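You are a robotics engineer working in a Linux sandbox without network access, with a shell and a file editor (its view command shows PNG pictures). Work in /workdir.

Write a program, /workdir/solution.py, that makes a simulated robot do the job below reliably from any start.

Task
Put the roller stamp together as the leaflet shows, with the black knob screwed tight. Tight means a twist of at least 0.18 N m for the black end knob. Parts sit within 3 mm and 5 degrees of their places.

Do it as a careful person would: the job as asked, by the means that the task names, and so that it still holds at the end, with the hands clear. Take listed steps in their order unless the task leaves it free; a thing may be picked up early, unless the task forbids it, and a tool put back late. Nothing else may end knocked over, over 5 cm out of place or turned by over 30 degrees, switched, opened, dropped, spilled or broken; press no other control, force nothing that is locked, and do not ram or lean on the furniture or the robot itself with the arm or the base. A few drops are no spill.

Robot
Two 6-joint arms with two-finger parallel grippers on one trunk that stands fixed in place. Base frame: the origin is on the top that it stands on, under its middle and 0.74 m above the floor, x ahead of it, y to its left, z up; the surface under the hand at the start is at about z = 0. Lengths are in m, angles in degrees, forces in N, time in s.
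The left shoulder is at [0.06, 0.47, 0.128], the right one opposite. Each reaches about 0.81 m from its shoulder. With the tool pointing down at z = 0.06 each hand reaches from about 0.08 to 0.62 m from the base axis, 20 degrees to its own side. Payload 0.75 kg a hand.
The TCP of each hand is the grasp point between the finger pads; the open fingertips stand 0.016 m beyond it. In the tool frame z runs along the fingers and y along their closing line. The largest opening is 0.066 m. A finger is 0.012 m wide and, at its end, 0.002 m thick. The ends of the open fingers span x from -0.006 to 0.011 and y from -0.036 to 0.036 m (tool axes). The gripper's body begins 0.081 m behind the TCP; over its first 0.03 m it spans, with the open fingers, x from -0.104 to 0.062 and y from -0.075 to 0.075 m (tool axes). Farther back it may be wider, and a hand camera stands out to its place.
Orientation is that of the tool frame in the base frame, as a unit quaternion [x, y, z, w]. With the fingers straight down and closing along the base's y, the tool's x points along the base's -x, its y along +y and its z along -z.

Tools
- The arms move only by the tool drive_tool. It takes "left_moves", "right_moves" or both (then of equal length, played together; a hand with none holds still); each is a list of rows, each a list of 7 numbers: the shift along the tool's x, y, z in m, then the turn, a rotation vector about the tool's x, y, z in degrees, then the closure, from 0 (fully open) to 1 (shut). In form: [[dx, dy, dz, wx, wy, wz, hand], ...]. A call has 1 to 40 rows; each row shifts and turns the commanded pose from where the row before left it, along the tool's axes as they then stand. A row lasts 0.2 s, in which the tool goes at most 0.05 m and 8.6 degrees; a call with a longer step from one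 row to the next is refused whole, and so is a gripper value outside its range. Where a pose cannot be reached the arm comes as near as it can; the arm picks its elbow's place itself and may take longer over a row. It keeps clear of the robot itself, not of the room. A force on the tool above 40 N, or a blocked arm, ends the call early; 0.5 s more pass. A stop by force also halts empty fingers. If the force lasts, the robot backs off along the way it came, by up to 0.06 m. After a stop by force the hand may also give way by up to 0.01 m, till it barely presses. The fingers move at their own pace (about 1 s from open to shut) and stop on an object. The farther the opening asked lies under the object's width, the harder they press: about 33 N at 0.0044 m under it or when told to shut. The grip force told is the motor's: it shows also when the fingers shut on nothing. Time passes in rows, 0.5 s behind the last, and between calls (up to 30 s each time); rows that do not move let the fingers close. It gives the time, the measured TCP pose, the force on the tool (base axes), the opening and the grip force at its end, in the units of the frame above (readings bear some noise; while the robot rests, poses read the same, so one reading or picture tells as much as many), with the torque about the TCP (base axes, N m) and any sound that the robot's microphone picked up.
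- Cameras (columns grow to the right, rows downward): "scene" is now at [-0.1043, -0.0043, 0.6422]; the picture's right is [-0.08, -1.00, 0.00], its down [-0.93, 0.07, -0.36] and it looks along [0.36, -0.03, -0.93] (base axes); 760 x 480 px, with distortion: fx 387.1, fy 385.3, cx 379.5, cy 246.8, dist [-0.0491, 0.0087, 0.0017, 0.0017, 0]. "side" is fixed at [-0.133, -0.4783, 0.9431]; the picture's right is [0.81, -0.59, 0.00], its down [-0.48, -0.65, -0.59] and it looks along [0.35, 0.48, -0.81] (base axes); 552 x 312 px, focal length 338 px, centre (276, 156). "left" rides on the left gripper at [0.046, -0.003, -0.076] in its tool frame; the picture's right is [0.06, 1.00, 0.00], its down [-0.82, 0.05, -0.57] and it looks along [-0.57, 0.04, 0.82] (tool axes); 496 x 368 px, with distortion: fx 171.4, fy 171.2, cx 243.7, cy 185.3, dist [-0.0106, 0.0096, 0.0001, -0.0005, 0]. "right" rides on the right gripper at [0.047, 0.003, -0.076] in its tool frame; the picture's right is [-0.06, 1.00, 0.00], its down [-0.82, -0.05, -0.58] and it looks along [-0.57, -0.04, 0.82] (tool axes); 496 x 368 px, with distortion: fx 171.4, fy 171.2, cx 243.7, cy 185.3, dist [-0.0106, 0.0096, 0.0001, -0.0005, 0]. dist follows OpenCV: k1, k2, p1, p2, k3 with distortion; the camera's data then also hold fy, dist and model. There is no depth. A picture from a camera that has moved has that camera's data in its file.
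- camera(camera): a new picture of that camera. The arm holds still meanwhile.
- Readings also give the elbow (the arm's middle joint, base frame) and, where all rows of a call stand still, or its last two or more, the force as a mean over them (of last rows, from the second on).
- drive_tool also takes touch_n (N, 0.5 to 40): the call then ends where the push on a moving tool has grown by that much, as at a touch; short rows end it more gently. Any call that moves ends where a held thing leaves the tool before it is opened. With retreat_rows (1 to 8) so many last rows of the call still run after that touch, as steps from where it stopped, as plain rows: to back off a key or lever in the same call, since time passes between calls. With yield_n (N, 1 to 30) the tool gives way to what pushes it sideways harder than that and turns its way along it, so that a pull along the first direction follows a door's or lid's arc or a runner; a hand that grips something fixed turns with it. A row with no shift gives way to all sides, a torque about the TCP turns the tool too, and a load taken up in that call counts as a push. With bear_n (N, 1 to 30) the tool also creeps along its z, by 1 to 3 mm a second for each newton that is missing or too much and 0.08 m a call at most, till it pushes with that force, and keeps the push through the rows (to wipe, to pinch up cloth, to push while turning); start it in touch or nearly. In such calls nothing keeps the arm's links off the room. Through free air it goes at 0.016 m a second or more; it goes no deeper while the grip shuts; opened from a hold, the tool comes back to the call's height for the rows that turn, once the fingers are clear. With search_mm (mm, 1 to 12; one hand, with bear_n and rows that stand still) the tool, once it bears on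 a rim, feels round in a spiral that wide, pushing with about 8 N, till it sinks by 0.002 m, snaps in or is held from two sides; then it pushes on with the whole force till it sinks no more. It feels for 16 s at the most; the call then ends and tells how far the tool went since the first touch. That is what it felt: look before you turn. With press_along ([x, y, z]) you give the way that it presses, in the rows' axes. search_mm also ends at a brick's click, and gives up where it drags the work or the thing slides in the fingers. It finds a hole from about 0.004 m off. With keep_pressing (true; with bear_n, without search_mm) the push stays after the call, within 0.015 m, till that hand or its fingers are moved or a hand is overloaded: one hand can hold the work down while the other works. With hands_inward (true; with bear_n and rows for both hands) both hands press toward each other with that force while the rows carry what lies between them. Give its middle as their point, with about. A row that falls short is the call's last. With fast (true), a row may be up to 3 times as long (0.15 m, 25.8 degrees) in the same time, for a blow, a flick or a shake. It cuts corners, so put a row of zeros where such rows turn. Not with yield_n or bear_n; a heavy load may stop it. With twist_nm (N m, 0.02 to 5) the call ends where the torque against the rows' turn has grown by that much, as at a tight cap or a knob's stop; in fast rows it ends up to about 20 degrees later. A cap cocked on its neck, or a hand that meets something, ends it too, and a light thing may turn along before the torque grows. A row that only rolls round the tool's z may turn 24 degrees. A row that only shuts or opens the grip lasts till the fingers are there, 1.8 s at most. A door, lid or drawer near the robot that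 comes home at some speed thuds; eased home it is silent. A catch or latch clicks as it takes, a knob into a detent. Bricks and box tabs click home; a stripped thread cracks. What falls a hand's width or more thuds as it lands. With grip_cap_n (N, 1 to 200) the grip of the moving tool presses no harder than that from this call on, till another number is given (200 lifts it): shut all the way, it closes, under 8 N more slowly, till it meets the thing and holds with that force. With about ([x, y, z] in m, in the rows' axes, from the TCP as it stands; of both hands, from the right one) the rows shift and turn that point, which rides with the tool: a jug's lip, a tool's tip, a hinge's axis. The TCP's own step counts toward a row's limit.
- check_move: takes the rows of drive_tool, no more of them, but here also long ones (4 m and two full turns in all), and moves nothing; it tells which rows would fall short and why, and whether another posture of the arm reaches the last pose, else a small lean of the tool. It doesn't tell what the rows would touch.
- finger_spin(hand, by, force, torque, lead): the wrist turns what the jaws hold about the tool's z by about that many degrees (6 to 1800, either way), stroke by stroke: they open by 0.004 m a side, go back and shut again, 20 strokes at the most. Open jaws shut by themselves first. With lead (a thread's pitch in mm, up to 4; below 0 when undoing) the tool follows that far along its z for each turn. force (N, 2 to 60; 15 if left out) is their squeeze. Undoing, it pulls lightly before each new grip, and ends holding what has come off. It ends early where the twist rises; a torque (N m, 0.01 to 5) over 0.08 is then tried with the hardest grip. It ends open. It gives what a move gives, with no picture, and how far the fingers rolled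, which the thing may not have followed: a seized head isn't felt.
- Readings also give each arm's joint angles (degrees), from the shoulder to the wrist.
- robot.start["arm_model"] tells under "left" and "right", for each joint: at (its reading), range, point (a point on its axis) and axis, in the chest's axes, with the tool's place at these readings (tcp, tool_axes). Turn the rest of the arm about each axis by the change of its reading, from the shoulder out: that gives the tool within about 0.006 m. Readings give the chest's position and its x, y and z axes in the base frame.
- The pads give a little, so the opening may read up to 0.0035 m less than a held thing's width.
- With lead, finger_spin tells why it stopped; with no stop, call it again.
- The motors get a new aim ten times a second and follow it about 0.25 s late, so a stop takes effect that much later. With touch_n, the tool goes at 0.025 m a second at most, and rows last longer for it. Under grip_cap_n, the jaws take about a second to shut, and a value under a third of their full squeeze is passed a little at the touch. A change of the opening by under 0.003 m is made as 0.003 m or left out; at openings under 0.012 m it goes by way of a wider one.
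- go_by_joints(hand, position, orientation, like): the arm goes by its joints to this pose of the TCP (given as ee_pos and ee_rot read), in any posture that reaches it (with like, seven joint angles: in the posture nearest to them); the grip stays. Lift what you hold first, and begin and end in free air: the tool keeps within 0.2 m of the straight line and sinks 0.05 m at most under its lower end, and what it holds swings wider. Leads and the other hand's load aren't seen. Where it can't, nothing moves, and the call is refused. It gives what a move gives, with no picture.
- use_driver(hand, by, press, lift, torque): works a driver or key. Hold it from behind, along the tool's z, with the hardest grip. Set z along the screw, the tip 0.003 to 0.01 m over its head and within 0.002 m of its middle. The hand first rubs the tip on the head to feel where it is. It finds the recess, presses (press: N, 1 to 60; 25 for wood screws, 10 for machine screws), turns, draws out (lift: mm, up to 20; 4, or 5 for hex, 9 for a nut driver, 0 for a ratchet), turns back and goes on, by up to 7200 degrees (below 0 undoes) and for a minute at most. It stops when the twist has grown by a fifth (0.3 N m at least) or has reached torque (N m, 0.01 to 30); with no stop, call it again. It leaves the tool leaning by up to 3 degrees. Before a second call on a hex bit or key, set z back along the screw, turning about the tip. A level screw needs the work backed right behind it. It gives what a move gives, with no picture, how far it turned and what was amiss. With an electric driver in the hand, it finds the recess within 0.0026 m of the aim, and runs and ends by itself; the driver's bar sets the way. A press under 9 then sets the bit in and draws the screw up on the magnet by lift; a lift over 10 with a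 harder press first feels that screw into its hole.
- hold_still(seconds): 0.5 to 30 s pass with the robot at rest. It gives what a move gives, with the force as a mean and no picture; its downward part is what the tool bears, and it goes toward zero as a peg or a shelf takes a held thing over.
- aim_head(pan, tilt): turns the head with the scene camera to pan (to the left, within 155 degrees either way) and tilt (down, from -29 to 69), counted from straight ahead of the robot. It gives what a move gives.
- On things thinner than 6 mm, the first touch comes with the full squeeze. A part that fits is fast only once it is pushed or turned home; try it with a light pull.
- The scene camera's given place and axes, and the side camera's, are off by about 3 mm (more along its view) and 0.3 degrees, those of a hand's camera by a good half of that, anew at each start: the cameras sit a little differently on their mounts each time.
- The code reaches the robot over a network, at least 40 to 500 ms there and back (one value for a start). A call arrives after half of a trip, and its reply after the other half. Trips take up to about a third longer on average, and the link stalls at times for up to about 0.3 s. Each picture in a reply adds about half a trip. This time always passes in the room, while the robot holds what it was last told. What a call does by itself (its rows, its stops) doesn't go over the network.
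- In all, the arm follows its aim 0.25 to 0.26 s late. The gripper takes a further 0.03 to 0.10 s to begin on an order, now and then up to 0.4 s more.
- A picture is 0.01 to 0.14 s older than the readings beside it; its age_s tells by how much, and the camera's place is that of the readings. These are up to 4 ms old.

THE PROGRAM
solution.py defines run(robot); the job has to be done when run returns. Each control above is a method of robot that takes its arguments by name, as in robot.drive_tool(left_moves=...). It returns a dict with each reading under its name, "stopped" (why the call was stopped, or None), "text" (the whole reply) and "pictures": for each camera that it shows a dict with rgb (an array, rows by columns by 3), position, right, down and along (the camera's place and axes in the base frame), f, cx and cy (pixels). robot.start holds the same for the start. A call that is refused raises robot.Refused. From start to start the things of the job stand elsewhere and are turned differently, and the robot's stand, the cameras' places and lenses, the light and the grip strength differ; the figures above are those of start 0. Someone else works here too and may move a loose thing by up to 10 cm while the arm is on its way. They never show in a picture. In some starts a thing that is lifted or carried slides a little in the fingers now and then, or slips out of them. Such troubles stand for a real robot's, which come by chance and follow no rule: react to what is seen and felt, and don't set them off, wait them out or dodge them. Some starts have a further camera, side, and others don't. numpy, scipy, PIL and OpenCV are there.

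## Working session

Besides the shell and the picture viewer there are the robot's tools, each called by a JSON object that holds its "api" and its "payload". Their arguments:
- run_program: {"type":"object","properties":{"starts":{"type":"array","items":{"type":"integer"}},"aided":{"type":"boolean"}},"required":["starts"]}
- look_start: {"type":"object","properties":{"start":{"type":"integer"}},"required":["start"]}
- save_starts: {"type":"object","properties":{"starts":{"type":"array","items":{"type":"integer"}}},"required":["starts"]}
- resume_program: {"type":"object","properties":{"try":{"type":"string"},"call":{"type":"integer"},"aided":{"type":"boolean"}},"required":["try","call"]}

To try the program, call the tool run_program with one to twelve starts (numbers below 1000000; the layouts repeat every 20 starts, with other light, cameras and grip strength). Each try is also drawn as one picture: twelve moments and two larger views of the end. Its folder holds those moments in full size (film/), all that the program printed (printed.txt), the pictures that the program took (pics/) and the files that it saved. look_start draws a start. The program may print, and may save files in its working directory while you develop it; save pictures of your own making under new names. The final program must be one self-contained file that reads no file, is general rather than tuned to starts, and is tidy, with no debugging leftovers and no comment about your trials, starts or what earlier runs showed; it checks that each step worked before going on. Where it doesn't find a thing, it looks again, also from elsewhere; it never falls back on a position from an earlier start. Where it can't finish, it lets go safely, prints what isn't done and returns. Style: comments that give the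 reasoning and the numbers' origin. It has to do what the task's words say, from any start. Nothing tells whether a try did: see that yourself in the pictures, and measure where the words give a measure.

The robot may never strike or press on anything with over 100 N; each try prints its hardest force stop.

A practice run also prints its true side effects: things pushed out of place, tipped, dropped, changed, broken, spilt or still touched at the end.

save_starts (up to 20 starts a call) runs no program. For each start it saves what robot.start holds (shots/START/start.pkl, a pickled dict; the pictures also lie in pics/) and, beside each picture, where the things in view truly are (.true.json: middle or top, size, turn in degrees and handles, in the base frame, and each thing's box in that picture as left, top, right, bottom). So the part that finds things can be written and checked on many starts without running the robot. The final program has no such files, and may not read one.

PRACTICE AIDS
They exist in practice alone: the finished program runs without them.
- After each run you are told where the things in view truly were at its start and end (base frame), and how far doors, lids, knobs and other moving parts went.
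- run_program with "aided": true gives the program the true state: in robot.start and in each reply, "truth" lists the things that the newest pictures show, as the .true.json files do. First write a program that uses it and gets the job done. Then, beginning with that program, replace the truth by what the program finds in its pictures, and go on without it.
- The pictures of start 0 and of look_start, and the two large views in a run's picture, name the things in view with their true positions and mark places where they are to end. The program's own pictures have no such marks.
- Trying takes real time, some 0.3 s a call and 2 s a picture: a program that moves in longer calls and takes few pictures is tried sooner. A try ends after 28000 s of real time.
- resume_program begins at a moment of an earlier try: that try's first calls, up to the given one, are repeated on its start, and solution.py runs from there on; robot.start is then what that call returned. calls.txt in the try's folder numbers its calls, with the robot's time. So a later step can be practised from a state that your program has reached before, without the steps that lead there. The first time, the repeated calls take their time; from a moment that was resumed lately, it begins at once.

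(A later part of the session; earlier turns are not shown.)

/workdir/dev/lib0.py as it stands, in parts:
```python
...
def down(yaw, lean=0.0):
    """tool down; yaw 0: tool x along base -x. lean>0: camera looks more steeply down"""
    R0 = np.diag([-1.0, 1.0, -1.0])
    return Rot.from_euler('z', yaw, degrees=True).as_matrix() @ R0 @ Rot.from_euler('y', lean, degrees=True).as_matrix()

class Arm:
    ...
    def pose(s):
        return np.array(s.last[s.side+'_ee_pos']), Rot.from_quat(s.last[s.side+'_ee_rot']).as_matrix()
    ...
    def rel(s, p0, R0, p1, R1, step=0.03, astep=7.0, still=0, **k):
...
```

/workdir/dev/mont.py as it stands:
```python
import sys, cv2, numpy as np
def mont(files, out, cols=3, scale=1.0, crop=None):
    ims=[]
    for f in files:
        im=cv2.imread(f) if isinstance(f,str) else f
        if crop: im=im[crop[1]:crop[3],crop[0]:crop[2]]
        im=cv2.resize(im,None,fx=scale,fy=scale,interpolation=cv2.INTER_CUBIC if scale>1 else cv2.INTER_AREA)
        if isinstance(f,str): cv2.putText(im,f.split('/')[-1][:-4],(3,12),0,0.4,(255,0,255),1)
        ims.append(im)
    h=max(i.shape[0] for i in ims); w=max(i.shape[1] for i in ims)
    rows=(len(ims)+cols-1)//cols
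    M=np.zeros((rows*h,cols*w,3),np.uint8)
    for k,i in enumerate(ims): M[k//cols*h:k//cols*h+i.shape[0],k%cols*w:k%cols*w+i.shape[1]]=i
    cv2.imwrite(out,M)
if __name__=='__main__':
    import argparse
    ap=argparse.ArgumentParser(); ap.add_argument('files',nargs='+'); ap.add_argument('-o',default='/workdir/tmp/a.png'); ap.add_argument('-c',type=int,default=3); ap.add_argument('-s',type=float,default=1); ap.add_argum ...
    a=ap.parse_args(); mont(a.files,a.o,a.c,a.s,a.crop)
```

View /workdir/tmp/a.png

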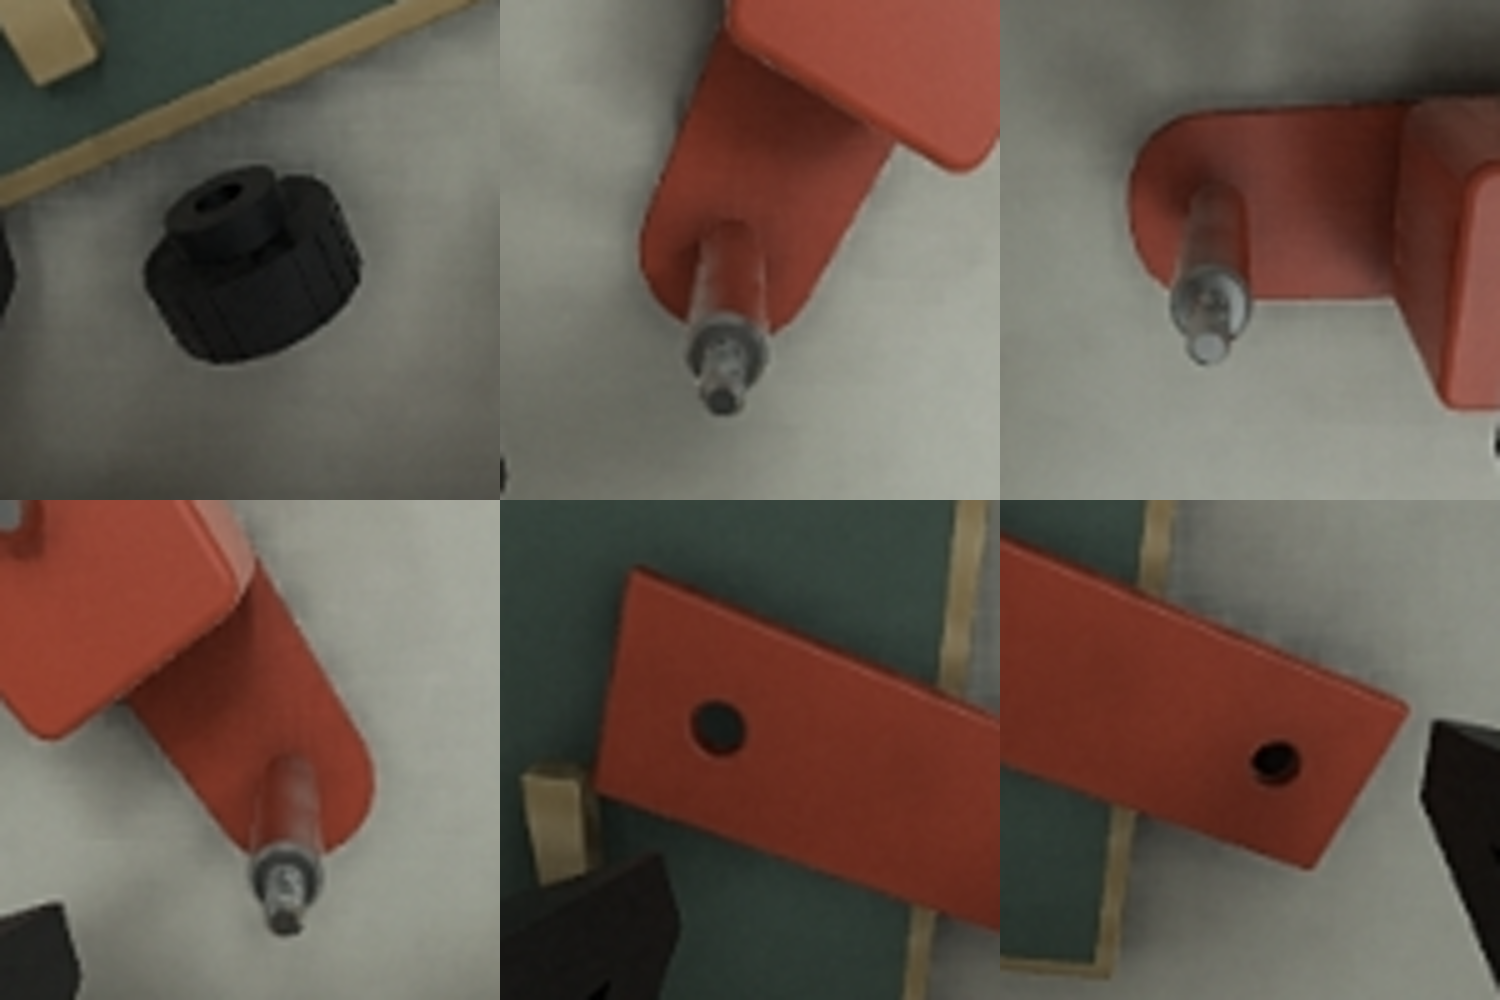

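View /workdir/runs/003_start5/film.png

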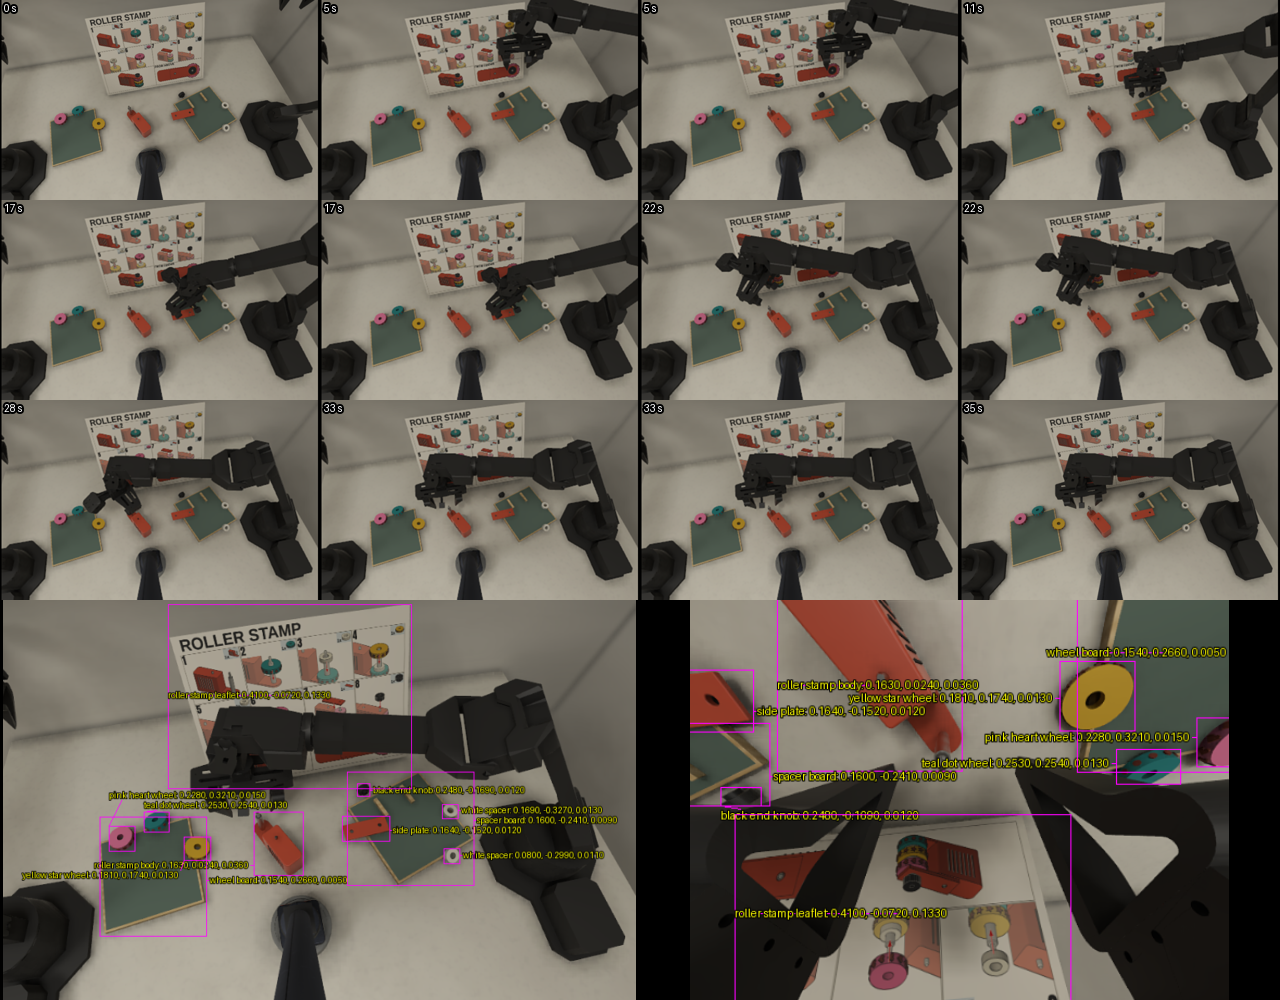

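```bash
cd /workdir/dev; cat > e2.py <<'EOF'
def run(robot):
    log=[]; moves=[]
    T={}
    for t in robot.start['truth']: T.setdefault(t['name'],[]).append(t)
    b=np.array(T['roller stamp body'][0]['centre']); yaw=T['roller stamp body'][0]['yaw']
    u=np.array([np.cos(np.radians(yaw)),np.sin(np.radians(yaw)),0])
    ax=b+0.049*u
    for side in ['right','left']:
        a=Arm(robot,side)
        sg=1 if side=='right' else -1
        cmd=list(a.pose())
        def go(p,R,**k):
            p=np.array(p,float)
            r=a.rel(cmd[0],cmd[1],p,R,**k); cmd[0]=p; cmd[1]=R
            moves.append((side,p,R,{k:v for k,v in r.items() if k not in('pictures','text','truth')}))
            if r['stopped']: print('STOP',r['text'])
        def snap(tag):
            r=robot.camera(camera=side)
            log.append((tag,side,r['pictures'][side],dict(moves[-1][3])))
        def view(tag,t,yw,lean,dist,ang=15):
            # camera at dist from t, t seen at ang deg from tool z
            R=down(yw,lean)
            d=np.array([-np.sin(np.radians(ang)),0,np.cos(np.radians(ang))])
            p=t-R@(np.array([0.046,0,-0.076])+dist*d)
            go(p,R); snap(tag)
        home=cmd[0].copy()
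        go([0.22,-0.15*sg,0.2],down(45*sg))
        top=b+[0,0,0.015]
        for yw in (0,40,80,120,160):
            view('body',top,yw*sg,0,0.15,10)
            view('body',top+0.02*u,yw*sg,0,0.21,10)
        for yw,lean in ((120,-20),(80,-30),(40,-30),(0,-30),(0,20),(40,20),(80,20),(120,20)):
            view('body',top,yw*sg,lean,0.16,8)
        go([ax[0],ax[1],0.12],down(70*sg)); snap('body')
        # small steps
        p=np.array([ax[0],ax[1],0.11]); R=down(70*sg)
        for d in ([1,0,0],[0,1,0],[0,0,1]):
            for s in [1,1,1,-1,-1,-1,-1,-1,-1,1,1,1]:
                p=p+0.003*s*np.array(d); go(p,R); snap('step')
        go([0.22,-0.15*sg,0.16],down(45*sg))
        names=['black end knob','side plate','white spacer'] if side=='right' else ['teal dot wheel','yellow star wheel','pink heart wheel']
        for n in names:
            for t in T[n]:
                c=np.array(t['centre'])
                go([c[0],c[1],0.1],down(45*sg)); snap(n)
                go([c[0],c[1],0.05],down(45*sg)); snap(n)
                view(n,c,45*sg,0,0.115,5)
                view(n,c,100*sg,0,0.115,5)
                go([c[0],c[1],0.1],down(45*sg))
        go([0.25,-0.4*sg,0.2],down(0))
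    pickle.dump((log,moves,{k:v for k,v in robot.start.items() if k!='pictures'}),open('log.pkl','wb'))
EOF
cat lib0.py e2.py > ../solution.py
```

```text
(no output)
```

{"api": "run_program", "payload": {"starts": [13], "aided": true}}

```text
start 13: the program ran to its end; ended at 211 s after 289 calls; force stops 0; side effects: none; picture: runs/004_start13/film.png
truly, at the start (base frame, m): roller stamp body middle [0.204, -0.043, 0.036], turned 87.0 degrees; teal dot wheel middle [0.299, 0.145, 0.015], turned 28.0 degrees; white spacer middle [0.173, -0.286, 0.013], turned 33.0 degrees; yellow star wheel middle [0.347, 0.262, 0.013], turned 2.0 degrees; white spacer middle [0.301, -0.362, 0.013], turned 128.0 degrees; pink heart wheel middle [0.194, 0.147, 0.015], turned 66.0 degrees; side plate middle [0.29, -0.24, 0.019], turned -25.0 degrees; black end knob middle [0.247, -0.337, 0.017], turned 96.0 degrees; spacer board middle [0.251, -0.281, 0.009], turned -84.0 degrees; roller stamp leaflet middle [0.471, -0.158, 0.133], turned -91.0 degrees; wheel board middle [0.237, 0.197, 0.005], turned -100.0 degrees
truly, at the end (base frame, m): roller stamp body middle [0.204, -0.043, 0.036], turned 87.0 degrees; teal dot wheel middle [0.299, 0.145, 0.015], turned 28.0 degrees; white spacer middle [0.173, -0.286, 0.013], turned 33.0 degrees; yellow star wheel middle [0.347, 0.262, 0.013], turned 2.0 degrees; white spacer middle [0.301, -0.362, 0.013], turned 128.0 degrees; pink heart wheel middle [0.194, 0.147, 0.015], turned 66.0 degrees; side plate middle [0.29, -0.24, 0.019], turned -25.0 degrees; black end knob middle [0.247, -0.337, 0.017], turned 96.0 degrees; spacer board middle [0.251, -0.281, 0.009], turned -84.0 degrees; roller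 stamp leaflet middle [0.471, -0.158, 0.133], turned -91.0 degrees; wheel board middle [0.237, 0.197, 0.005], turned -100.0 degrees
```

```bash
cd /workdir; cat runs/004_start13/printed.txt | head; python3 -c "
import pickle,sys
sys.path.insert(0,'dev')
from mont import mont
log,moves,st=pickle.load(open('runs/004_start13/log.pkl','rb'))
ims=[l[2]['rgb'][:,:,::-1].copy() for l in log if l[0]=='body' and l[1]=='right']
mont(ims[:18],'tmp/a.png',4,1,(60,0,440,200))
ims=[l[2]['rgb'][:,:,::-1].copy() for l in log if l[0] not in('body','step')]
mont(ims,'tmp/b.png',8,1,(160,0,340,200))
"
```

```text
(no output)
```

View /workdir/tmp/a.png

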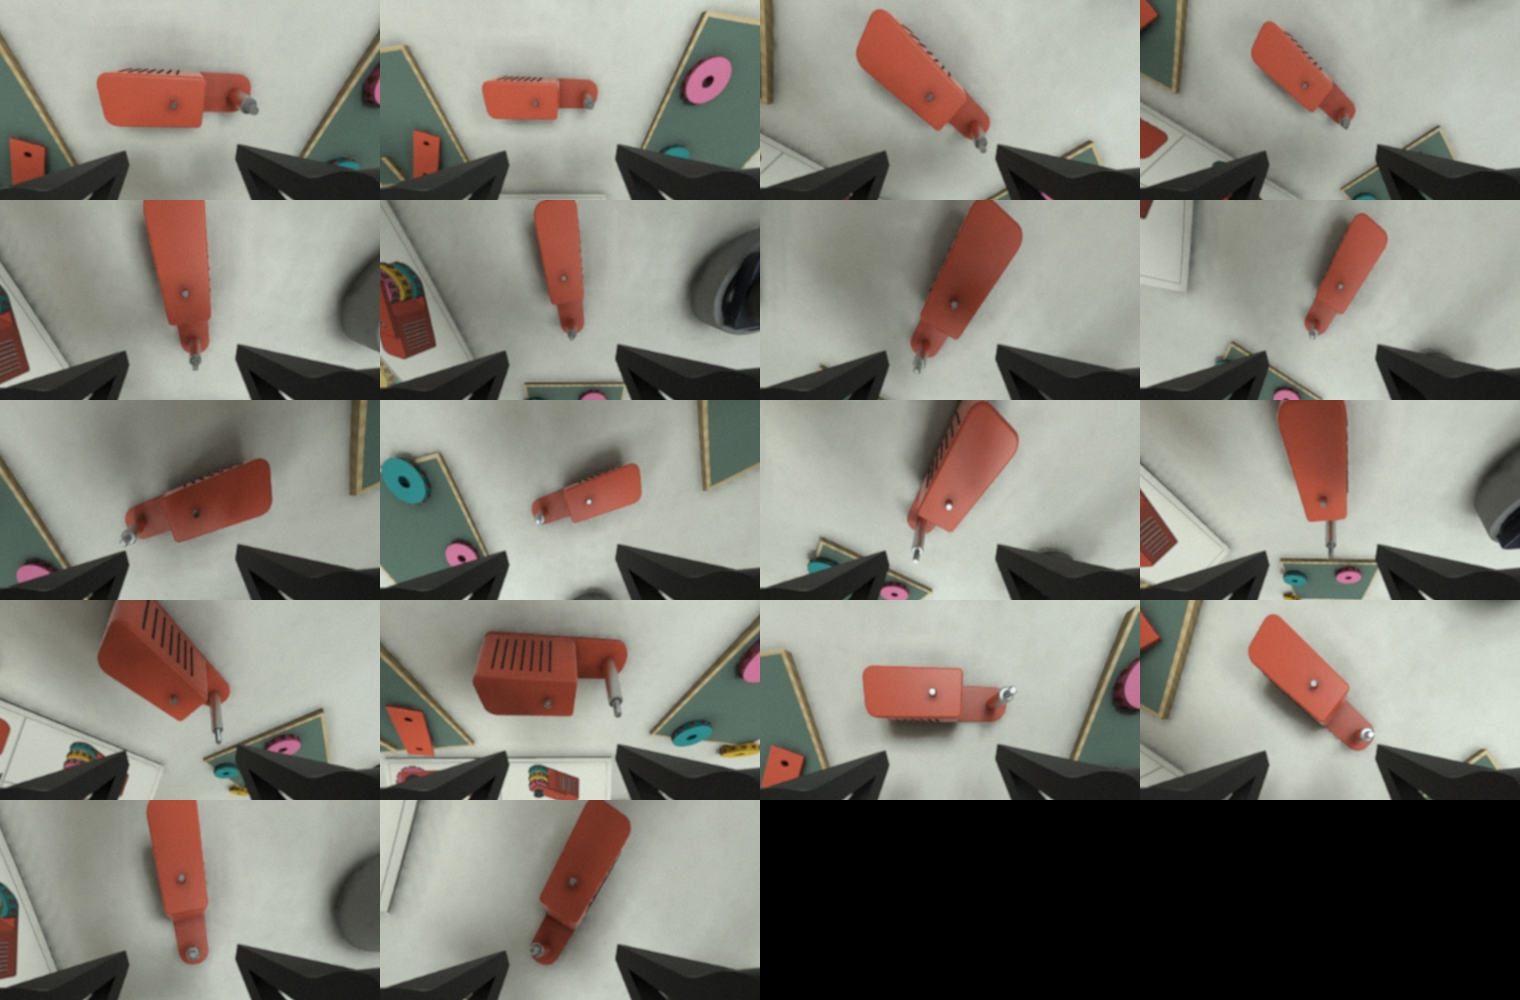

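View /workdir/tmp/b.png

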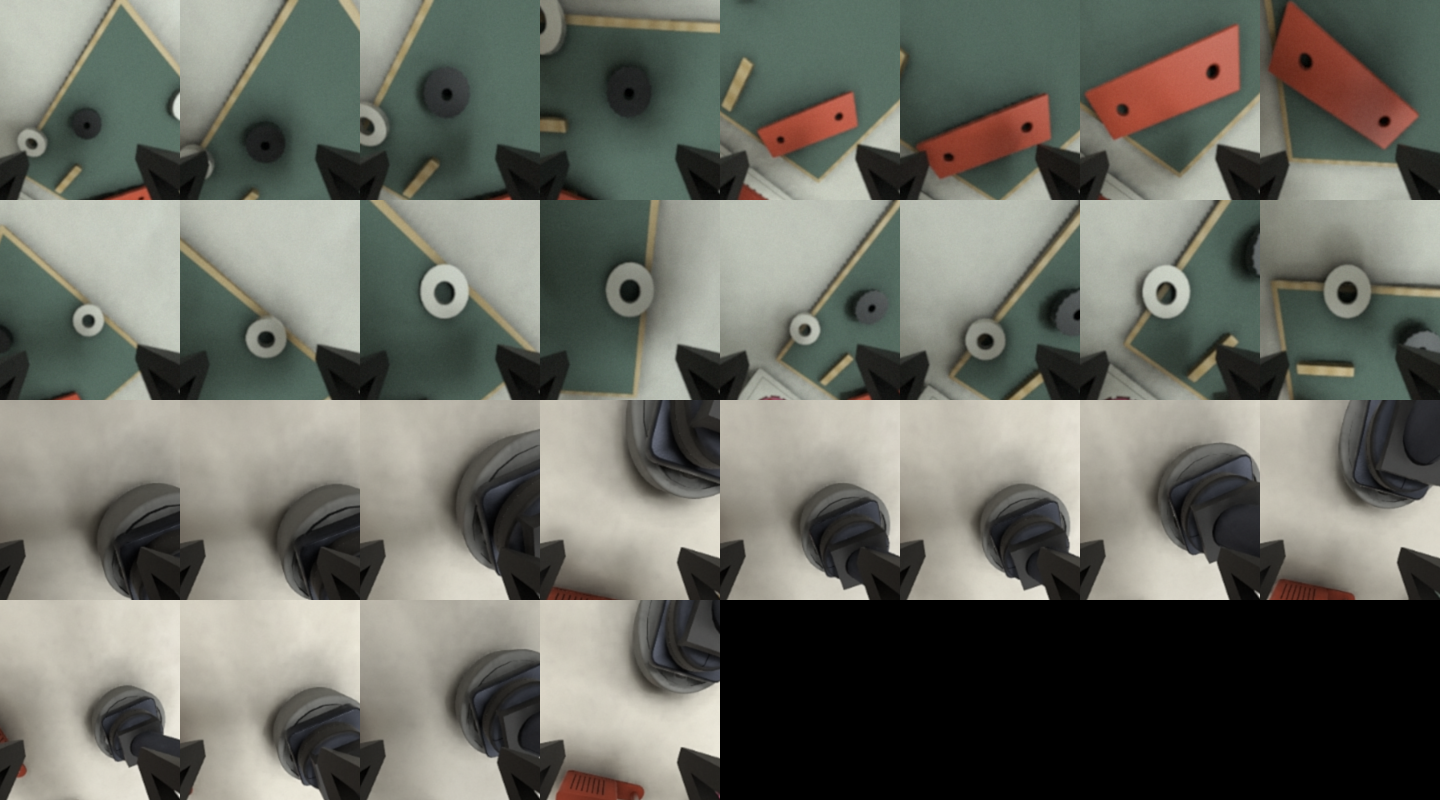

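```bash
cd /workdir; python3 -c "
import pickle,sys,numpy as np
from scipy.spatial.transform import Rotation as Rot
np.set_printoptions(precision=1, suppress=True, linewidth=160)
log,moves,st=pickle.load(open('runs/004_start13/log.pkl','rb'))
for i,(side,p,R,r) in enumerate(moves):
    q=np.array(r[side+'_ee_pos']);Q=Rot.from_quat(r[side+'_ee_rot']).as_matrix()
    if i<60 or 78<i<104: print(i,side[0],p*1000,(q-p)*1000,Rot.from_matrix(Q@R.T).as_rotvec(degrees=True),np.array(r[side+'_joint angles'])[[0,1,3,4,5,6]],r[side+'_ft_force'],[k for k in r if k not in st])
"
```

```text
0 r [ 220. -150.  200.] [ 0.5 -5.  -3.8] [-0.8 -0.2 -0.4] [63.3 -0.4 96.6 -0.6 84.4 18.8] [-3.5, -5.7, -1.8] ["right joints allow a turn about the tool's z of"]
1 r [224.  -43.  122.7] [ 3.  -5.7 -3.8] [-1.  -0.3  0.1] [68.7 21.2 81.9 -0.6 77.8 68.6] [-2.7, -8.5, -1.1] ["right joints allow a turn about the tool's z of"]
2 r [214.6 -23.  181.8] [ 2.1 -3.  -4.2] [-0.9 -0.3  0.1] [70.8 23.3 67.2 -0.6 90.2 70.7] [-3.2, -9.7, -2.0] ["right joints allow a turn about the tool's z of"]
3 r [219.3 -30.2 122.7] [0.5 0.6 0.8] [-0.6 -0.5 -0.4] [70.3 23.7 77.  -0.7 79.7 30.7] [0.8, 0.8, 2.9] ["right joints allow a turn about the tool's z of"]
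4 r [212.4 -16.9 181.8] [ 2.3 -2.8 -4.3] [-1.  -0.4  0.4] [71.3 24.5 65.3 -0.7 91.  30.9] [-3.1, -10.1, -2.8] ["right joints allow a turn about the tool's z of"]
5 r [207.5 -23.4 122.7] [ 4.6 -0.6 -1.5] [-0.9 -0.6 -0.8] [71.5 24.6 76.1 -0.8 80.2 -7.5] [1.2, 2.6, 2.0] ["right joints allow a turn about the tool's z of"]
6 r [206.7 -13.6 181.8] [ 3.1 -2.8 -4.9] [-1.  -0.6 -0.4] [72.1 25.  64.7 -0.9 91.2 -7.6] [-2.8, -10.3, -3.2] ["right joints allow a turn about the tool's z of"]
7 r [194.  -25.7 122.7] [  4.9  -1.3 -10.4] [-1.7 -0.5 -0.7] [ 73.   24.1  78.5  -0.9  78.9 -46.2] [3.6, 10.4, -0.1] ["right joints allow a turn about the tool's z of"]
8 r [200.3 -14.8 181.8] [ 1.2 -2.7 -4.2] [-1.  -0.6 -0.3] [ 73.1  24.1  66.   -1.   90.7 -46.7] [-3.1, -9.7, -3.0] ["right joints allow a turn about the tool's z of"]
9 r [185.3 -36.2 122.7] [  4.2  -0.9 -10. ] [-1.5 -0.3 -0.6] [ 73.7  21.6  82.5  -0.8  77.3 -85.5] [3.2, 10.2, -0.5] ["right joints allow a turn about the tool's z of"]
10 r [196.1 -19.8 181.8] [-1.9 -1.5 -3.6] [-1.  -0.6 -0. ] [ 73.7  22.8  67.8  -0.9  90.2 -86.3] [-3.5, -9.7, -3.6] ["right joints allow a turn about the tool's z of"]
11 r [206.9 -48.1 136.6] [ 1.2  0.2 -8.6] [-1.8 -0.4  0.9] [ 63.8  12.9  94.4  17.2  64.  -63.4] [4.2, 7.3, -0.4] ["right joints allow a turn about the tool's z of"]
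12 r [200.4 -63.4 134.3] [ 4.5 -0.5 -6. ] [-1.4 -0.3  0.3] [ 67.8   0.7 113.6   9.   37.8 -18.3] [4.5, 6.5, -0.7] ["right joints allow a turn about the tool's z of"]
13 r [188.2 -56.3 134.3] [ 3.6 -4.9 -3.3] [-1.  -0.6  0.3] [ 81.3   3.3 110.2 -27.5  47.3  56.1] [0.3, -6.8, -2.1] ["right joints allow a turn about the tool's z of"]
14 r [183.3 -43.  134.3] [ 4.6 -3.9 -3.3] [-1.  -0.7  0.5] [ 86.5  16.4  92.3 -32.2  72.9  95.9] [-0.2, -8.3, -1.5] ["right joints allow a turn about the tool's z of"]
15 r [254.5 -43.  120.4] [ 1.6 -3.3 -2.4] [-0.9 -0.7  0. ] [58.4 30.9 68.4 15.9 91.8 57.4] [-5.9, -8.4, -1.4] ["right joints allow a turn about the tool's z of"]
16 r [242.7 -10.5 120.4] [ 2.7 -2.1 -3. ] [-1.  -0.5 -0.6] [ 64.9  46.   41.8   8.2 110.8  27.3] [-6.7, -13.3, -2.3] ["right joints allow a turn about the tool's z of"]
17 r [212.8   6.7 120.4] [ 3.2 -0.5 -4.2] [-1.  -0.5 -0.5] [ 73.   52.5  30.   -3.3 118.2  -7.5] [0.8, 3.2, 1.2] ["right joints allow a turn about the tool's z of"]
18 r [178.8   0.7 120.4] [  3.6  -0.1 -13.8] [-2.1 -0.5 -0.7] [ 80.7  41.9  51.8 -13.5 103.9 -39.9] [2.8, 15.1, -0.2] ["right joints allow a turn about the tool's z of"]
19 r [206.6   5.9 120. ] [  1.   -0.3 -12.5] [-1.8 -0.4  0.9] [73.1 31.5 67.4 -0.9 82.9  2.3] [3.3, 12.5, 0.5] ["right joints allow a turn about the tool's z of"]
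20 r [209.6   5.9 110. ] [ 0.1  0.1 -8. ] [-1.3 -0.6  0.6] [72.9 31.4 68.4 -0.8 81.3  2.4] [1.4, 8.1, 1.4] ["right joints allow a turn about the tool's z of"]
21 r [212.6   5.9 110. ] [ 0.3 -1.  -7.8] [-1.3 -0.5  0.2] [72.5 31.4 68.4 -0.8 81.3  2.3] [-0.5, 0.7, -0.8] ["right joints allow a turn about the tool's z of"]
22 r [215.6   5.9 110. ] [-0.6 -2.  -7.6] [-1.3 -0.5  0.2] [72.2 31.4 68.4 -0.8 81.4  2.1] [-1.6, -4.3, -1.2] ["right joints allow a turn about the tool's z of"]
23 r [212.6   5.9 110. ] [ 2.4 -2.  -7.5] [-1.3 -0.5  0.2] [72.2 31.4 68.4 -0.8 81.4  2. ] [1.6, 2.6, 0.6] ["right joints allow a turn about the tool's z of"]
24 r [209.6   5.9 110. ] [ 5.3 -1.8 -7.5] [-1.3 -0.5  0.2] [72.2 31.4 68.4 -0.8 81.4  2.1] [2.5, 5.1, 0.6] ["right joints allow a turn about the tool's z of"]
25 r [206.6   5.9 110. ] [ 5.6 -1.6 -8.7] [-1.5 -0.5  0.2] [72.6 31.4 68.7 -0.8 81.2  2.4] [3.4, 9.0, 0.0] ["right joints allow a turn about the tool's z of"]
26 r [203.6   5.9 110. ] [  5.4  -1.4 -10.1] [-1.5 -0.4  0.4] [72.9 31.3 69.  -0.8 81.1  2.7] [3.4, 10.5, 1.2] ["right joints allow a turn about the tool's z of"]
27 r [200.6   5.9 110. ] [  5.6  -1.4 -11.1] [-1.6 -0.3  0.4] [73.2 31.3 69.2 -0.8 81.   3. ] [4.0, 10.9, 0.2] ["right joints allow a turn about the tool's z of"]
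28 r [197.6   5.9 110. ] [  5.4  -1.3 -12. ] [-1.9 -0.3  0.2] [73.6 31.3 69.5 -0.8 80.9  3.4] [4.7, 9.9, -0.4] ["right joints allow a turn about the tool's z of"]
29 r [200.6   5.9 110. ] [  2.3  -1.3 -11.9] [-1.7 -0.4  0.2] [73.6 31.2 69.5 -0.8 80.9  3.4] [1.9, 7.4, -1.4] ["right joints allow a turn about the tool's z of"]
30 r [203.6   5.9 110. ] [ -0.7  -1.3 -11.8] [-1.7 -0.4  0.2] [73.6 31.2 69.5 -0.8 80.9  3.4] [0.6, 4.6, -1.2] ["right joints allow a turn about the tool's z of"]
31 r [206.6   5.9 110. ] [ -1.2  -2.4 -11.3] [-1.8 -0.3  0.2] [73.2 31.2 69.4 -0.8 81.1  3.1] [-1.1, -3.0, -3.5] ["right joints allow a turn about the tool's z of"]
32 r [206.6   8.9 110. ] [-0.1 -2.8 -6.6] [-1.2 -0.4  0.2] [73.2 31.2 68.5 -0.8 81.4  3.1] [-2.9, -7.6, -1.5] ["right joints allow a turn about the tool's z of"]
33 r [206.6  11.9 110. ] [ 0.8 -3.  -3.8] [-1.1 -0.5  0.2] [73.2 31.5 67.4 -0.8 81.9  3.1] [-4.3, -11.2, -1.3] ["right joints allow a turn about the tool's z of"]
34 r [206.6  14.9 110. ] [ 1.3 -3.4 -4.1] [-1.1 -0.5  0.2] [73.2 32.2 66.4 -0.8 82.3  3.1] [-2.8, -9.9, -2.1] ["right joints allow a turn about the tool's z of"]
35 r [206.6  11.9 110. ] [ 1.6 -0.  -4.9] [-0.9 -0.5  0.2] [73.2 32.2 66.5 -0.8 82.   3.1] [1.4, 5.2, 2.1] ["right joints allow a turn about the tool's z of"]
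36 r [206.6   8.9 110. ] [  0.8  -0.1 -10.5] [-1.5 -0.4  0.2] [73.2 32.2 67.6 -0.8 81.6  3.1] [2.9, 10.0, 0.4] ["right joints allow a turn about the tool's z of"]
37 r [206.6   5.9 110. ] [  0.2  -0.1 -12.9] [-1.9 -0.3  0.2] [73.2 31.8 68.7 -0.8 81.1  3. ] [3.5, 13.0, -0.1] ["right joints allow a turn about the tool's z of"]
38 r [206.6   2.9 110. ] [ -0.5   0.1 -12.4] [-1.9 -0.3  0.2] [73.2 31.2 69.7 -0.8 80.8  3. ] [2.7, 12.2, 0.4] ["right joints allow a turn about the tool's z of"]
39 r [206.6  -0.1 110. ] [  0.2  -0.3 -11.9] [-1.9 -0.3  0.2] [73.  30.5 70.8 -0.8 80.4  2.8] [2.3, 11.5, -0.7] ["right joints allow a turn about the tool's z of"]
40 r [206.6  -3.1 110. ] [  0.6  -0.2 -11.5] [-1.7 -0.4  0.2] [72.8 29.9 71.7 -0.8 80.1  2.7] [2.8, 11.3, -0.2] ["right joints allow a turn about the tool's z of"]
41 r [206.6  -0.1 110. ] [  0.6  -3.7 -11.3] [-1.9 -0.3  0.2] [72.8 29.9 71.7 -0.8 80.2  2.7] [-0.4, -1.3, -1.8] ["right joints allow a turn about the tool's z of"]
42 r [206.6   2.9 110. ] [ 1.5 -3.1 -4.9] [-1.2 -0.4  0.2] [72.8 29.9 70.5 -0.8 80.7  2.7] [-3.3, -7.4, -1.5] ["right joints allow a turn about the tool's z of"]
43 r [206.6   5.9 110. ] [ 2.4 -3.8 -4. ] [-1.1 -0.5  0.2] [72.8 30.2 69.7 -0.8 81.   2.7] [-3.0, -9.3, -0.9] ["right joints allow a turn about the tool's z of"]
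44 r [206.6   5.9 113. ] [ 2.6 -3.3 -4.6] [-1.1 -0.5  0.2] [72.8 30.3 69.1 -0.8 81.5  2.7] [-2.6, -10.0, -1.6] ["right joints allow a turn about the tool's z of"]
45 r [206.6   5.9 116. ] [ 2.1 -3.6 -6.4] [-1.3 -0.3  0.2] [72.8 30.3 68.8 -0.8 82.   2.7] [-2.3, -8.6, -2.5] ["right joints allow a turn about the tool's z of"]
46 r [206.6   5.9 119. ] [ 2.4 -3.3 -6.4] [-1.3 -0.3  0.2] [72.8 30.3 68.2 -0.8 82.6  2.7] [-2.2, -7.7, -2.5] ["right joints allow a turn about the tool's z of"]
47 r [206.6   5.9 116. ] [ 2.7 -1.9 -3.4] [-0.9 -0.5  0.2] [72.8 30.3 68.2 -0.8 82.2  2.7] [0.2, -1.0, 1.1] ["right joints allow a turn about the tool's z of"]
48 r [206.6   5.9 113. ] [ 3.2 -0.3 -0.4] [-0.5 -0.7  0.2] [72.8 30.3 68.2 -0.8 81.7  2.7] [-0.2, 1.9, 3.0] ["right joints allow a turn about the tool's z of"]
49 r [206.6   5.9 110. ] [ 3.3 -0.2 -0.2] [-0.5 -0.7  0.2] [72.8 30.4 68.6 -0.8 81.2  2.7] [1.0, -0.4, 3.2] ["right joints allow a turn about the tool's z of"]
50 r [206.6   5.9 107. ] [ 3.2 -0.6 -0.1] [-0.5 -0.7  0.2] [72.8 30.4 69.1 -0.8 80.8  2.7] [0.3, 0.6, 2.5] ["right joints allow a turn about the tool's z of"]
51 r [206.6   5.9 104. ] [ 3.1 -0.3  1. ] [-0.4 -0.7  0.2] [72.8 30.6 69.3 -0.8 80.3  2.7] [-0.2, -0.2, 2.2] ["right joints allow a turn about the tool's z of"]
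52 r [206.6   5.9 101. ] [ 3.1 -0.4  0.9] [-0.4 -0.7  0.2] [72.8 30.6 69.9 -0.8 79.7  2.7] [0.5, 1.4, 3.4] ["right joints allow a turn about the tool's z of"]
53 r [206.6   5.9 104. ] [ 2.7 -1.9 -2.7] [-0.8 -0.6  0.2] [72.8 30.6 69.9 -0.8 80.1  2.7] [-2.7, -7.4, -0.3] ["right joints allow a turn about the tool's z of"]
54 r [206.6   5.9 107. ] [ 2.1 -3.2 -5.6] [-1.2 -0.4  0.2] [72.8 30.6 69.9 -0.8 80.5  2.7] [-2.5, -6.4, -1.3] ["right joints allow a turn about the tool's z of"]
55 r [206.6   5.9 110. ] [ 2.  -3.8 -7.4] [-1.5 -0.3  0.2] [72.8 30.6 69.6 -0.8 81.   2.7] [-2.9, -6.8, -2.8] ["right joints allow a turn about the tool's z of"]
56 r [ 220. -150.  160.] [ 1.4  1.8 -4. ] [-1.1 -0.4  0.6] [ 63.8   2.2 101.3  -0.8  77.3  18.3] [2.6, 6.7, 0.3] ["right joints allow a turn about the tool's z of"]
57 r [ 247. -337.  100.] [2.2 1.8 0.7] [-0.3 -0.4  0. ] [ 35.9 -18.3 134.2  -0.6  64.1  -8.9] [4.3, 3.8, 0.7] ["right joints allow a turn about the tool's z of"]
58 r [ 247. -337.   50.] [2.7 1.2 3.3] [ 0.1 -0.8  0. ] [ 35.6 -13.  140.1  -0.5  52.2  -9.2] [0.0, 1.6, 2.4] ["right joints allow a turn about the tool's z of"]
59 r [ 272.4 -311.6   55.6] [-0.7 -3.8 -0.5] [-0.3 -0.2  0. ] [ 36.4  -7.4 133.8  -0.5  53.5  -8.3] [-2.8, -2.4, -0.7] ["right joints allow a turn about the tool's z of"]
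79 l [224.  -43.  122.7] [ 3.2  4.5 -7.2] [ 1.3 -0.7 -0.3] [72.2 40.  50.9 -1.  90.1 71.9] [-5.0, 14.3, -3.1] ["left joints allow a turn about the tool's z of"]
80 l [214.6 -23.  181.8] [  4.1   2.5 -20.6] [ 2.5 -0.2  0. ] [72.4 36.1 49.1 -0.9 97.2 72.3] [0.4, -0.1, -4.4] ["left joints allow a turn about the tool's z of"]
81 l [219.3 -55.8 122.7] [ 4.8  5.2 -6.2] [ 1.5 -0.5  0.8] [72.8 43.9 43.6 -0.9 93.9 33.6] [-3.8, 14.8, -2.7] ["left joints allow a turn about the tool's z of"]
82 l [212.4 -29.2 181.8] [  3.9  -0.9 -16.1] [ 1.9 -0.3  0.4] [73.  38.3 44.2 -0.9 99.3 33.2] [4.7, -13.5, 2.2] ["left joints allow a turn about the tool's z of"]
83 l [207.5 -62.6 122.7] [ 4.3  3.9 -5.5] [ 1.  -0.7  0.7] [74.3 44.8 41.8 -1.  94.3 -5.1] [-0.9, 5.0, -0.4] ["left joints allow a turn about the tool's z of"]
84 l [206.7 -32.4 181.8] [ -2.4  -1.7 -15.7] [ 1.6 -0.6 -0.1] [74.4 38.1 44.5 -1.  98.9 -6. ] [4.4, -16.9, 3.5] ["left joints allow a turn about the tool's z of"]
85 l [194.  -60.3 122.7] [ 4.2  3.  -3.1] [ 0.8 -1.   0.7] [ 75.7  42.8  45.   -1.2  92.8 -43.7] [-1.4, 3.7, 2.0] ["left joints allow a turn about the tool's z of"]
86 l [200.3 -31.3 181.8] [ -2.   -1.4 -19. ] [ 2.6 -0.5 -0.3] [ 75.   38.1  45.3  -1.2  99.1 -45.4] [1.5, -4.8, -0.6] ["left joints allow a turn about the tool's z of"]
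87 l [185.3 -49.8 122.7] [ 5.8  2.5 -1.3] [ 0.6 -0.9  0.5] [ 76.2  39.1  51.3  -1.1  90.1 -83.4] [1.0, -2.6, 2.6] ["left joints allow a turn about the tool's z of"]
88 l [196.1 -26.3 181.8] [ -0.6   0.9 -19.7] [ 2.8 -0.4 -0.3] [ 75.1  35.8  49.5  -1.1  97.4 -85.3] [-0.4, -0.6, -3.1] ["left joints allow a turn about the tool's z of"]
89 l [206.9 -37.9 136.6] [ -0.6   0.9 -14.3] [ 2.1 -0.7 -0.9] [ 68.5  28.1  72.   15.3  69.8 -56.3] [3.6, -11.5, -0.1] ["left joints allow a turn about the tool's z of"]
90 l [200.4 -22.6 134.3] [  3.6   1.8 -12.5] [ 1.8 -0.2 -0.2] [ 72.4  15.2  95.1   4.7  41.8 -10.7] [4.0, -8.8, -0.2] ["left joints allow a turn about the tool's z of"]
91 l [188.2 -29.7 134.3] [ 3.4  5.8 -6.4] [ 1.5 -0.7 -0.1] [ 83.   18.5  89.3 -25.9  53.6  54.6] [-0.2, 9.1, -1.4] ["left joints allow a turn about the tool's z of"]
92 l [183.3 -43.  134.3] [ 4.   4.7 -6.4] [ 1.3 -0.9 -0.4] [ 87.2  33.6  65.1 -31.1  82.   91.1] [0.4, 12.2, -0.8] ["left joints allow a turn about the tool's z of"]
93 l [254.5 -43.  120.4] [ 1.3  1.5 -5.4] [ 1.5 -0.7 -0.3] [ 63.1  59.1  16.9  18.  113.2  68.9] [-4.1, 8.5, 0.2] ["left joints allow a turn about the tool's z of"]
94 l [242.7 -75.5 120.4] [13.2 33.1 -5.6] [ 0.8 -1.  39.5] [ 63.1  59.6  16.1  18.2 113.5  68.7] [0.7, -0.8, 2.0] ['left hand out of reach, approached as far as the arm can', "left joints allow a turn about the tool's z of"]
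95 l [212.8 -92.7 120.4] [42.5 51.3 -5.7] [ 0.7 -1.2 78.5] [ 63.1  59.9  15.6  18.3 114.1  67.9] [-3.9, 5.7, 0.2] ['left hand out of reach, approached as far as the arm can', "left joints allow a turn about the tool's z of"]
96 l [178.8 -86.7 120.4] [77.6 46.7 -5.6] [  0.1  -1.8 117.6] [ 63.1  60.6  14.   17.9 115.2  67.2] [-1.9, 4.5, 1.0] ['left hand out of reach, approached as far as the arm can', "left joints allow a turn about the tool's z of"]
97 l [206.6   5.9 120. ] [-46.6 -62.7 -18.8] [  0.6  -2.4 116.3] [ 79.6  41.4  51.1  -0.9  89.4 125.9] [0.7, -5.5, -2.4] ["left joints allow a turn about the tool's z of"]
98 l [209.6   5.9 110. ] [-49.9 -60.3 -18.4] [  0.6  -2.4 116.5] [ 79.6  40.8  53.9  -1.   87.1 126.2] [3.3, -16.0, 0.7] ["left joints allow a turn about the tool's z of"]
99 l [212.6   5.9 110. ] [-53.5 -57.9 -18.8] [  0.4  -2.5 116.5] [ 79.6  40.1  55.3  -1.   86.4 126.3] [2.8, -15.5, 0.8] ["left joints allow a turn about the tool's z of"]
100 l [215.6   5.9 110. ] [-56.9 -54.6 -17.8] [  0.5  -2.4 116.7] [ 79.6  39.2  56.7  -1.   85.9 126.4] [3.0, -15.2, 1.7] ["left joints allow a turn about the tool's z of"]
101 l [212.6   5.9 110. ] [-54.  -55.2 -14.8] [  0.3  -2.4 116.7] [ 79.7  39.2  56.1  -1.   86.3 126.4] [-0.5, 6.4, -3.4] ["left joints allow a turn about the tool's z of"]
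102 l [209.6   5.9 110. ] [-50.6 -58.1  -9.4] [ -0.1  -1.8 116.8] [ 79.7  39.2  55.1  -1.   86.7 126.4] [-1.5, 12.4, -1.9] ["left joints allow a turn about the tool's z of"]
103 l [206.6   5.9 110. ] [-47.2 -61.1  -8.1] [ -0.2  -1.7 116.7] [ 79.7  40.   53.4  -1.   87.5 126.4] [-2.4, 14.0, -3.2] ["left joints allow a turn about the tool's z of"]
```

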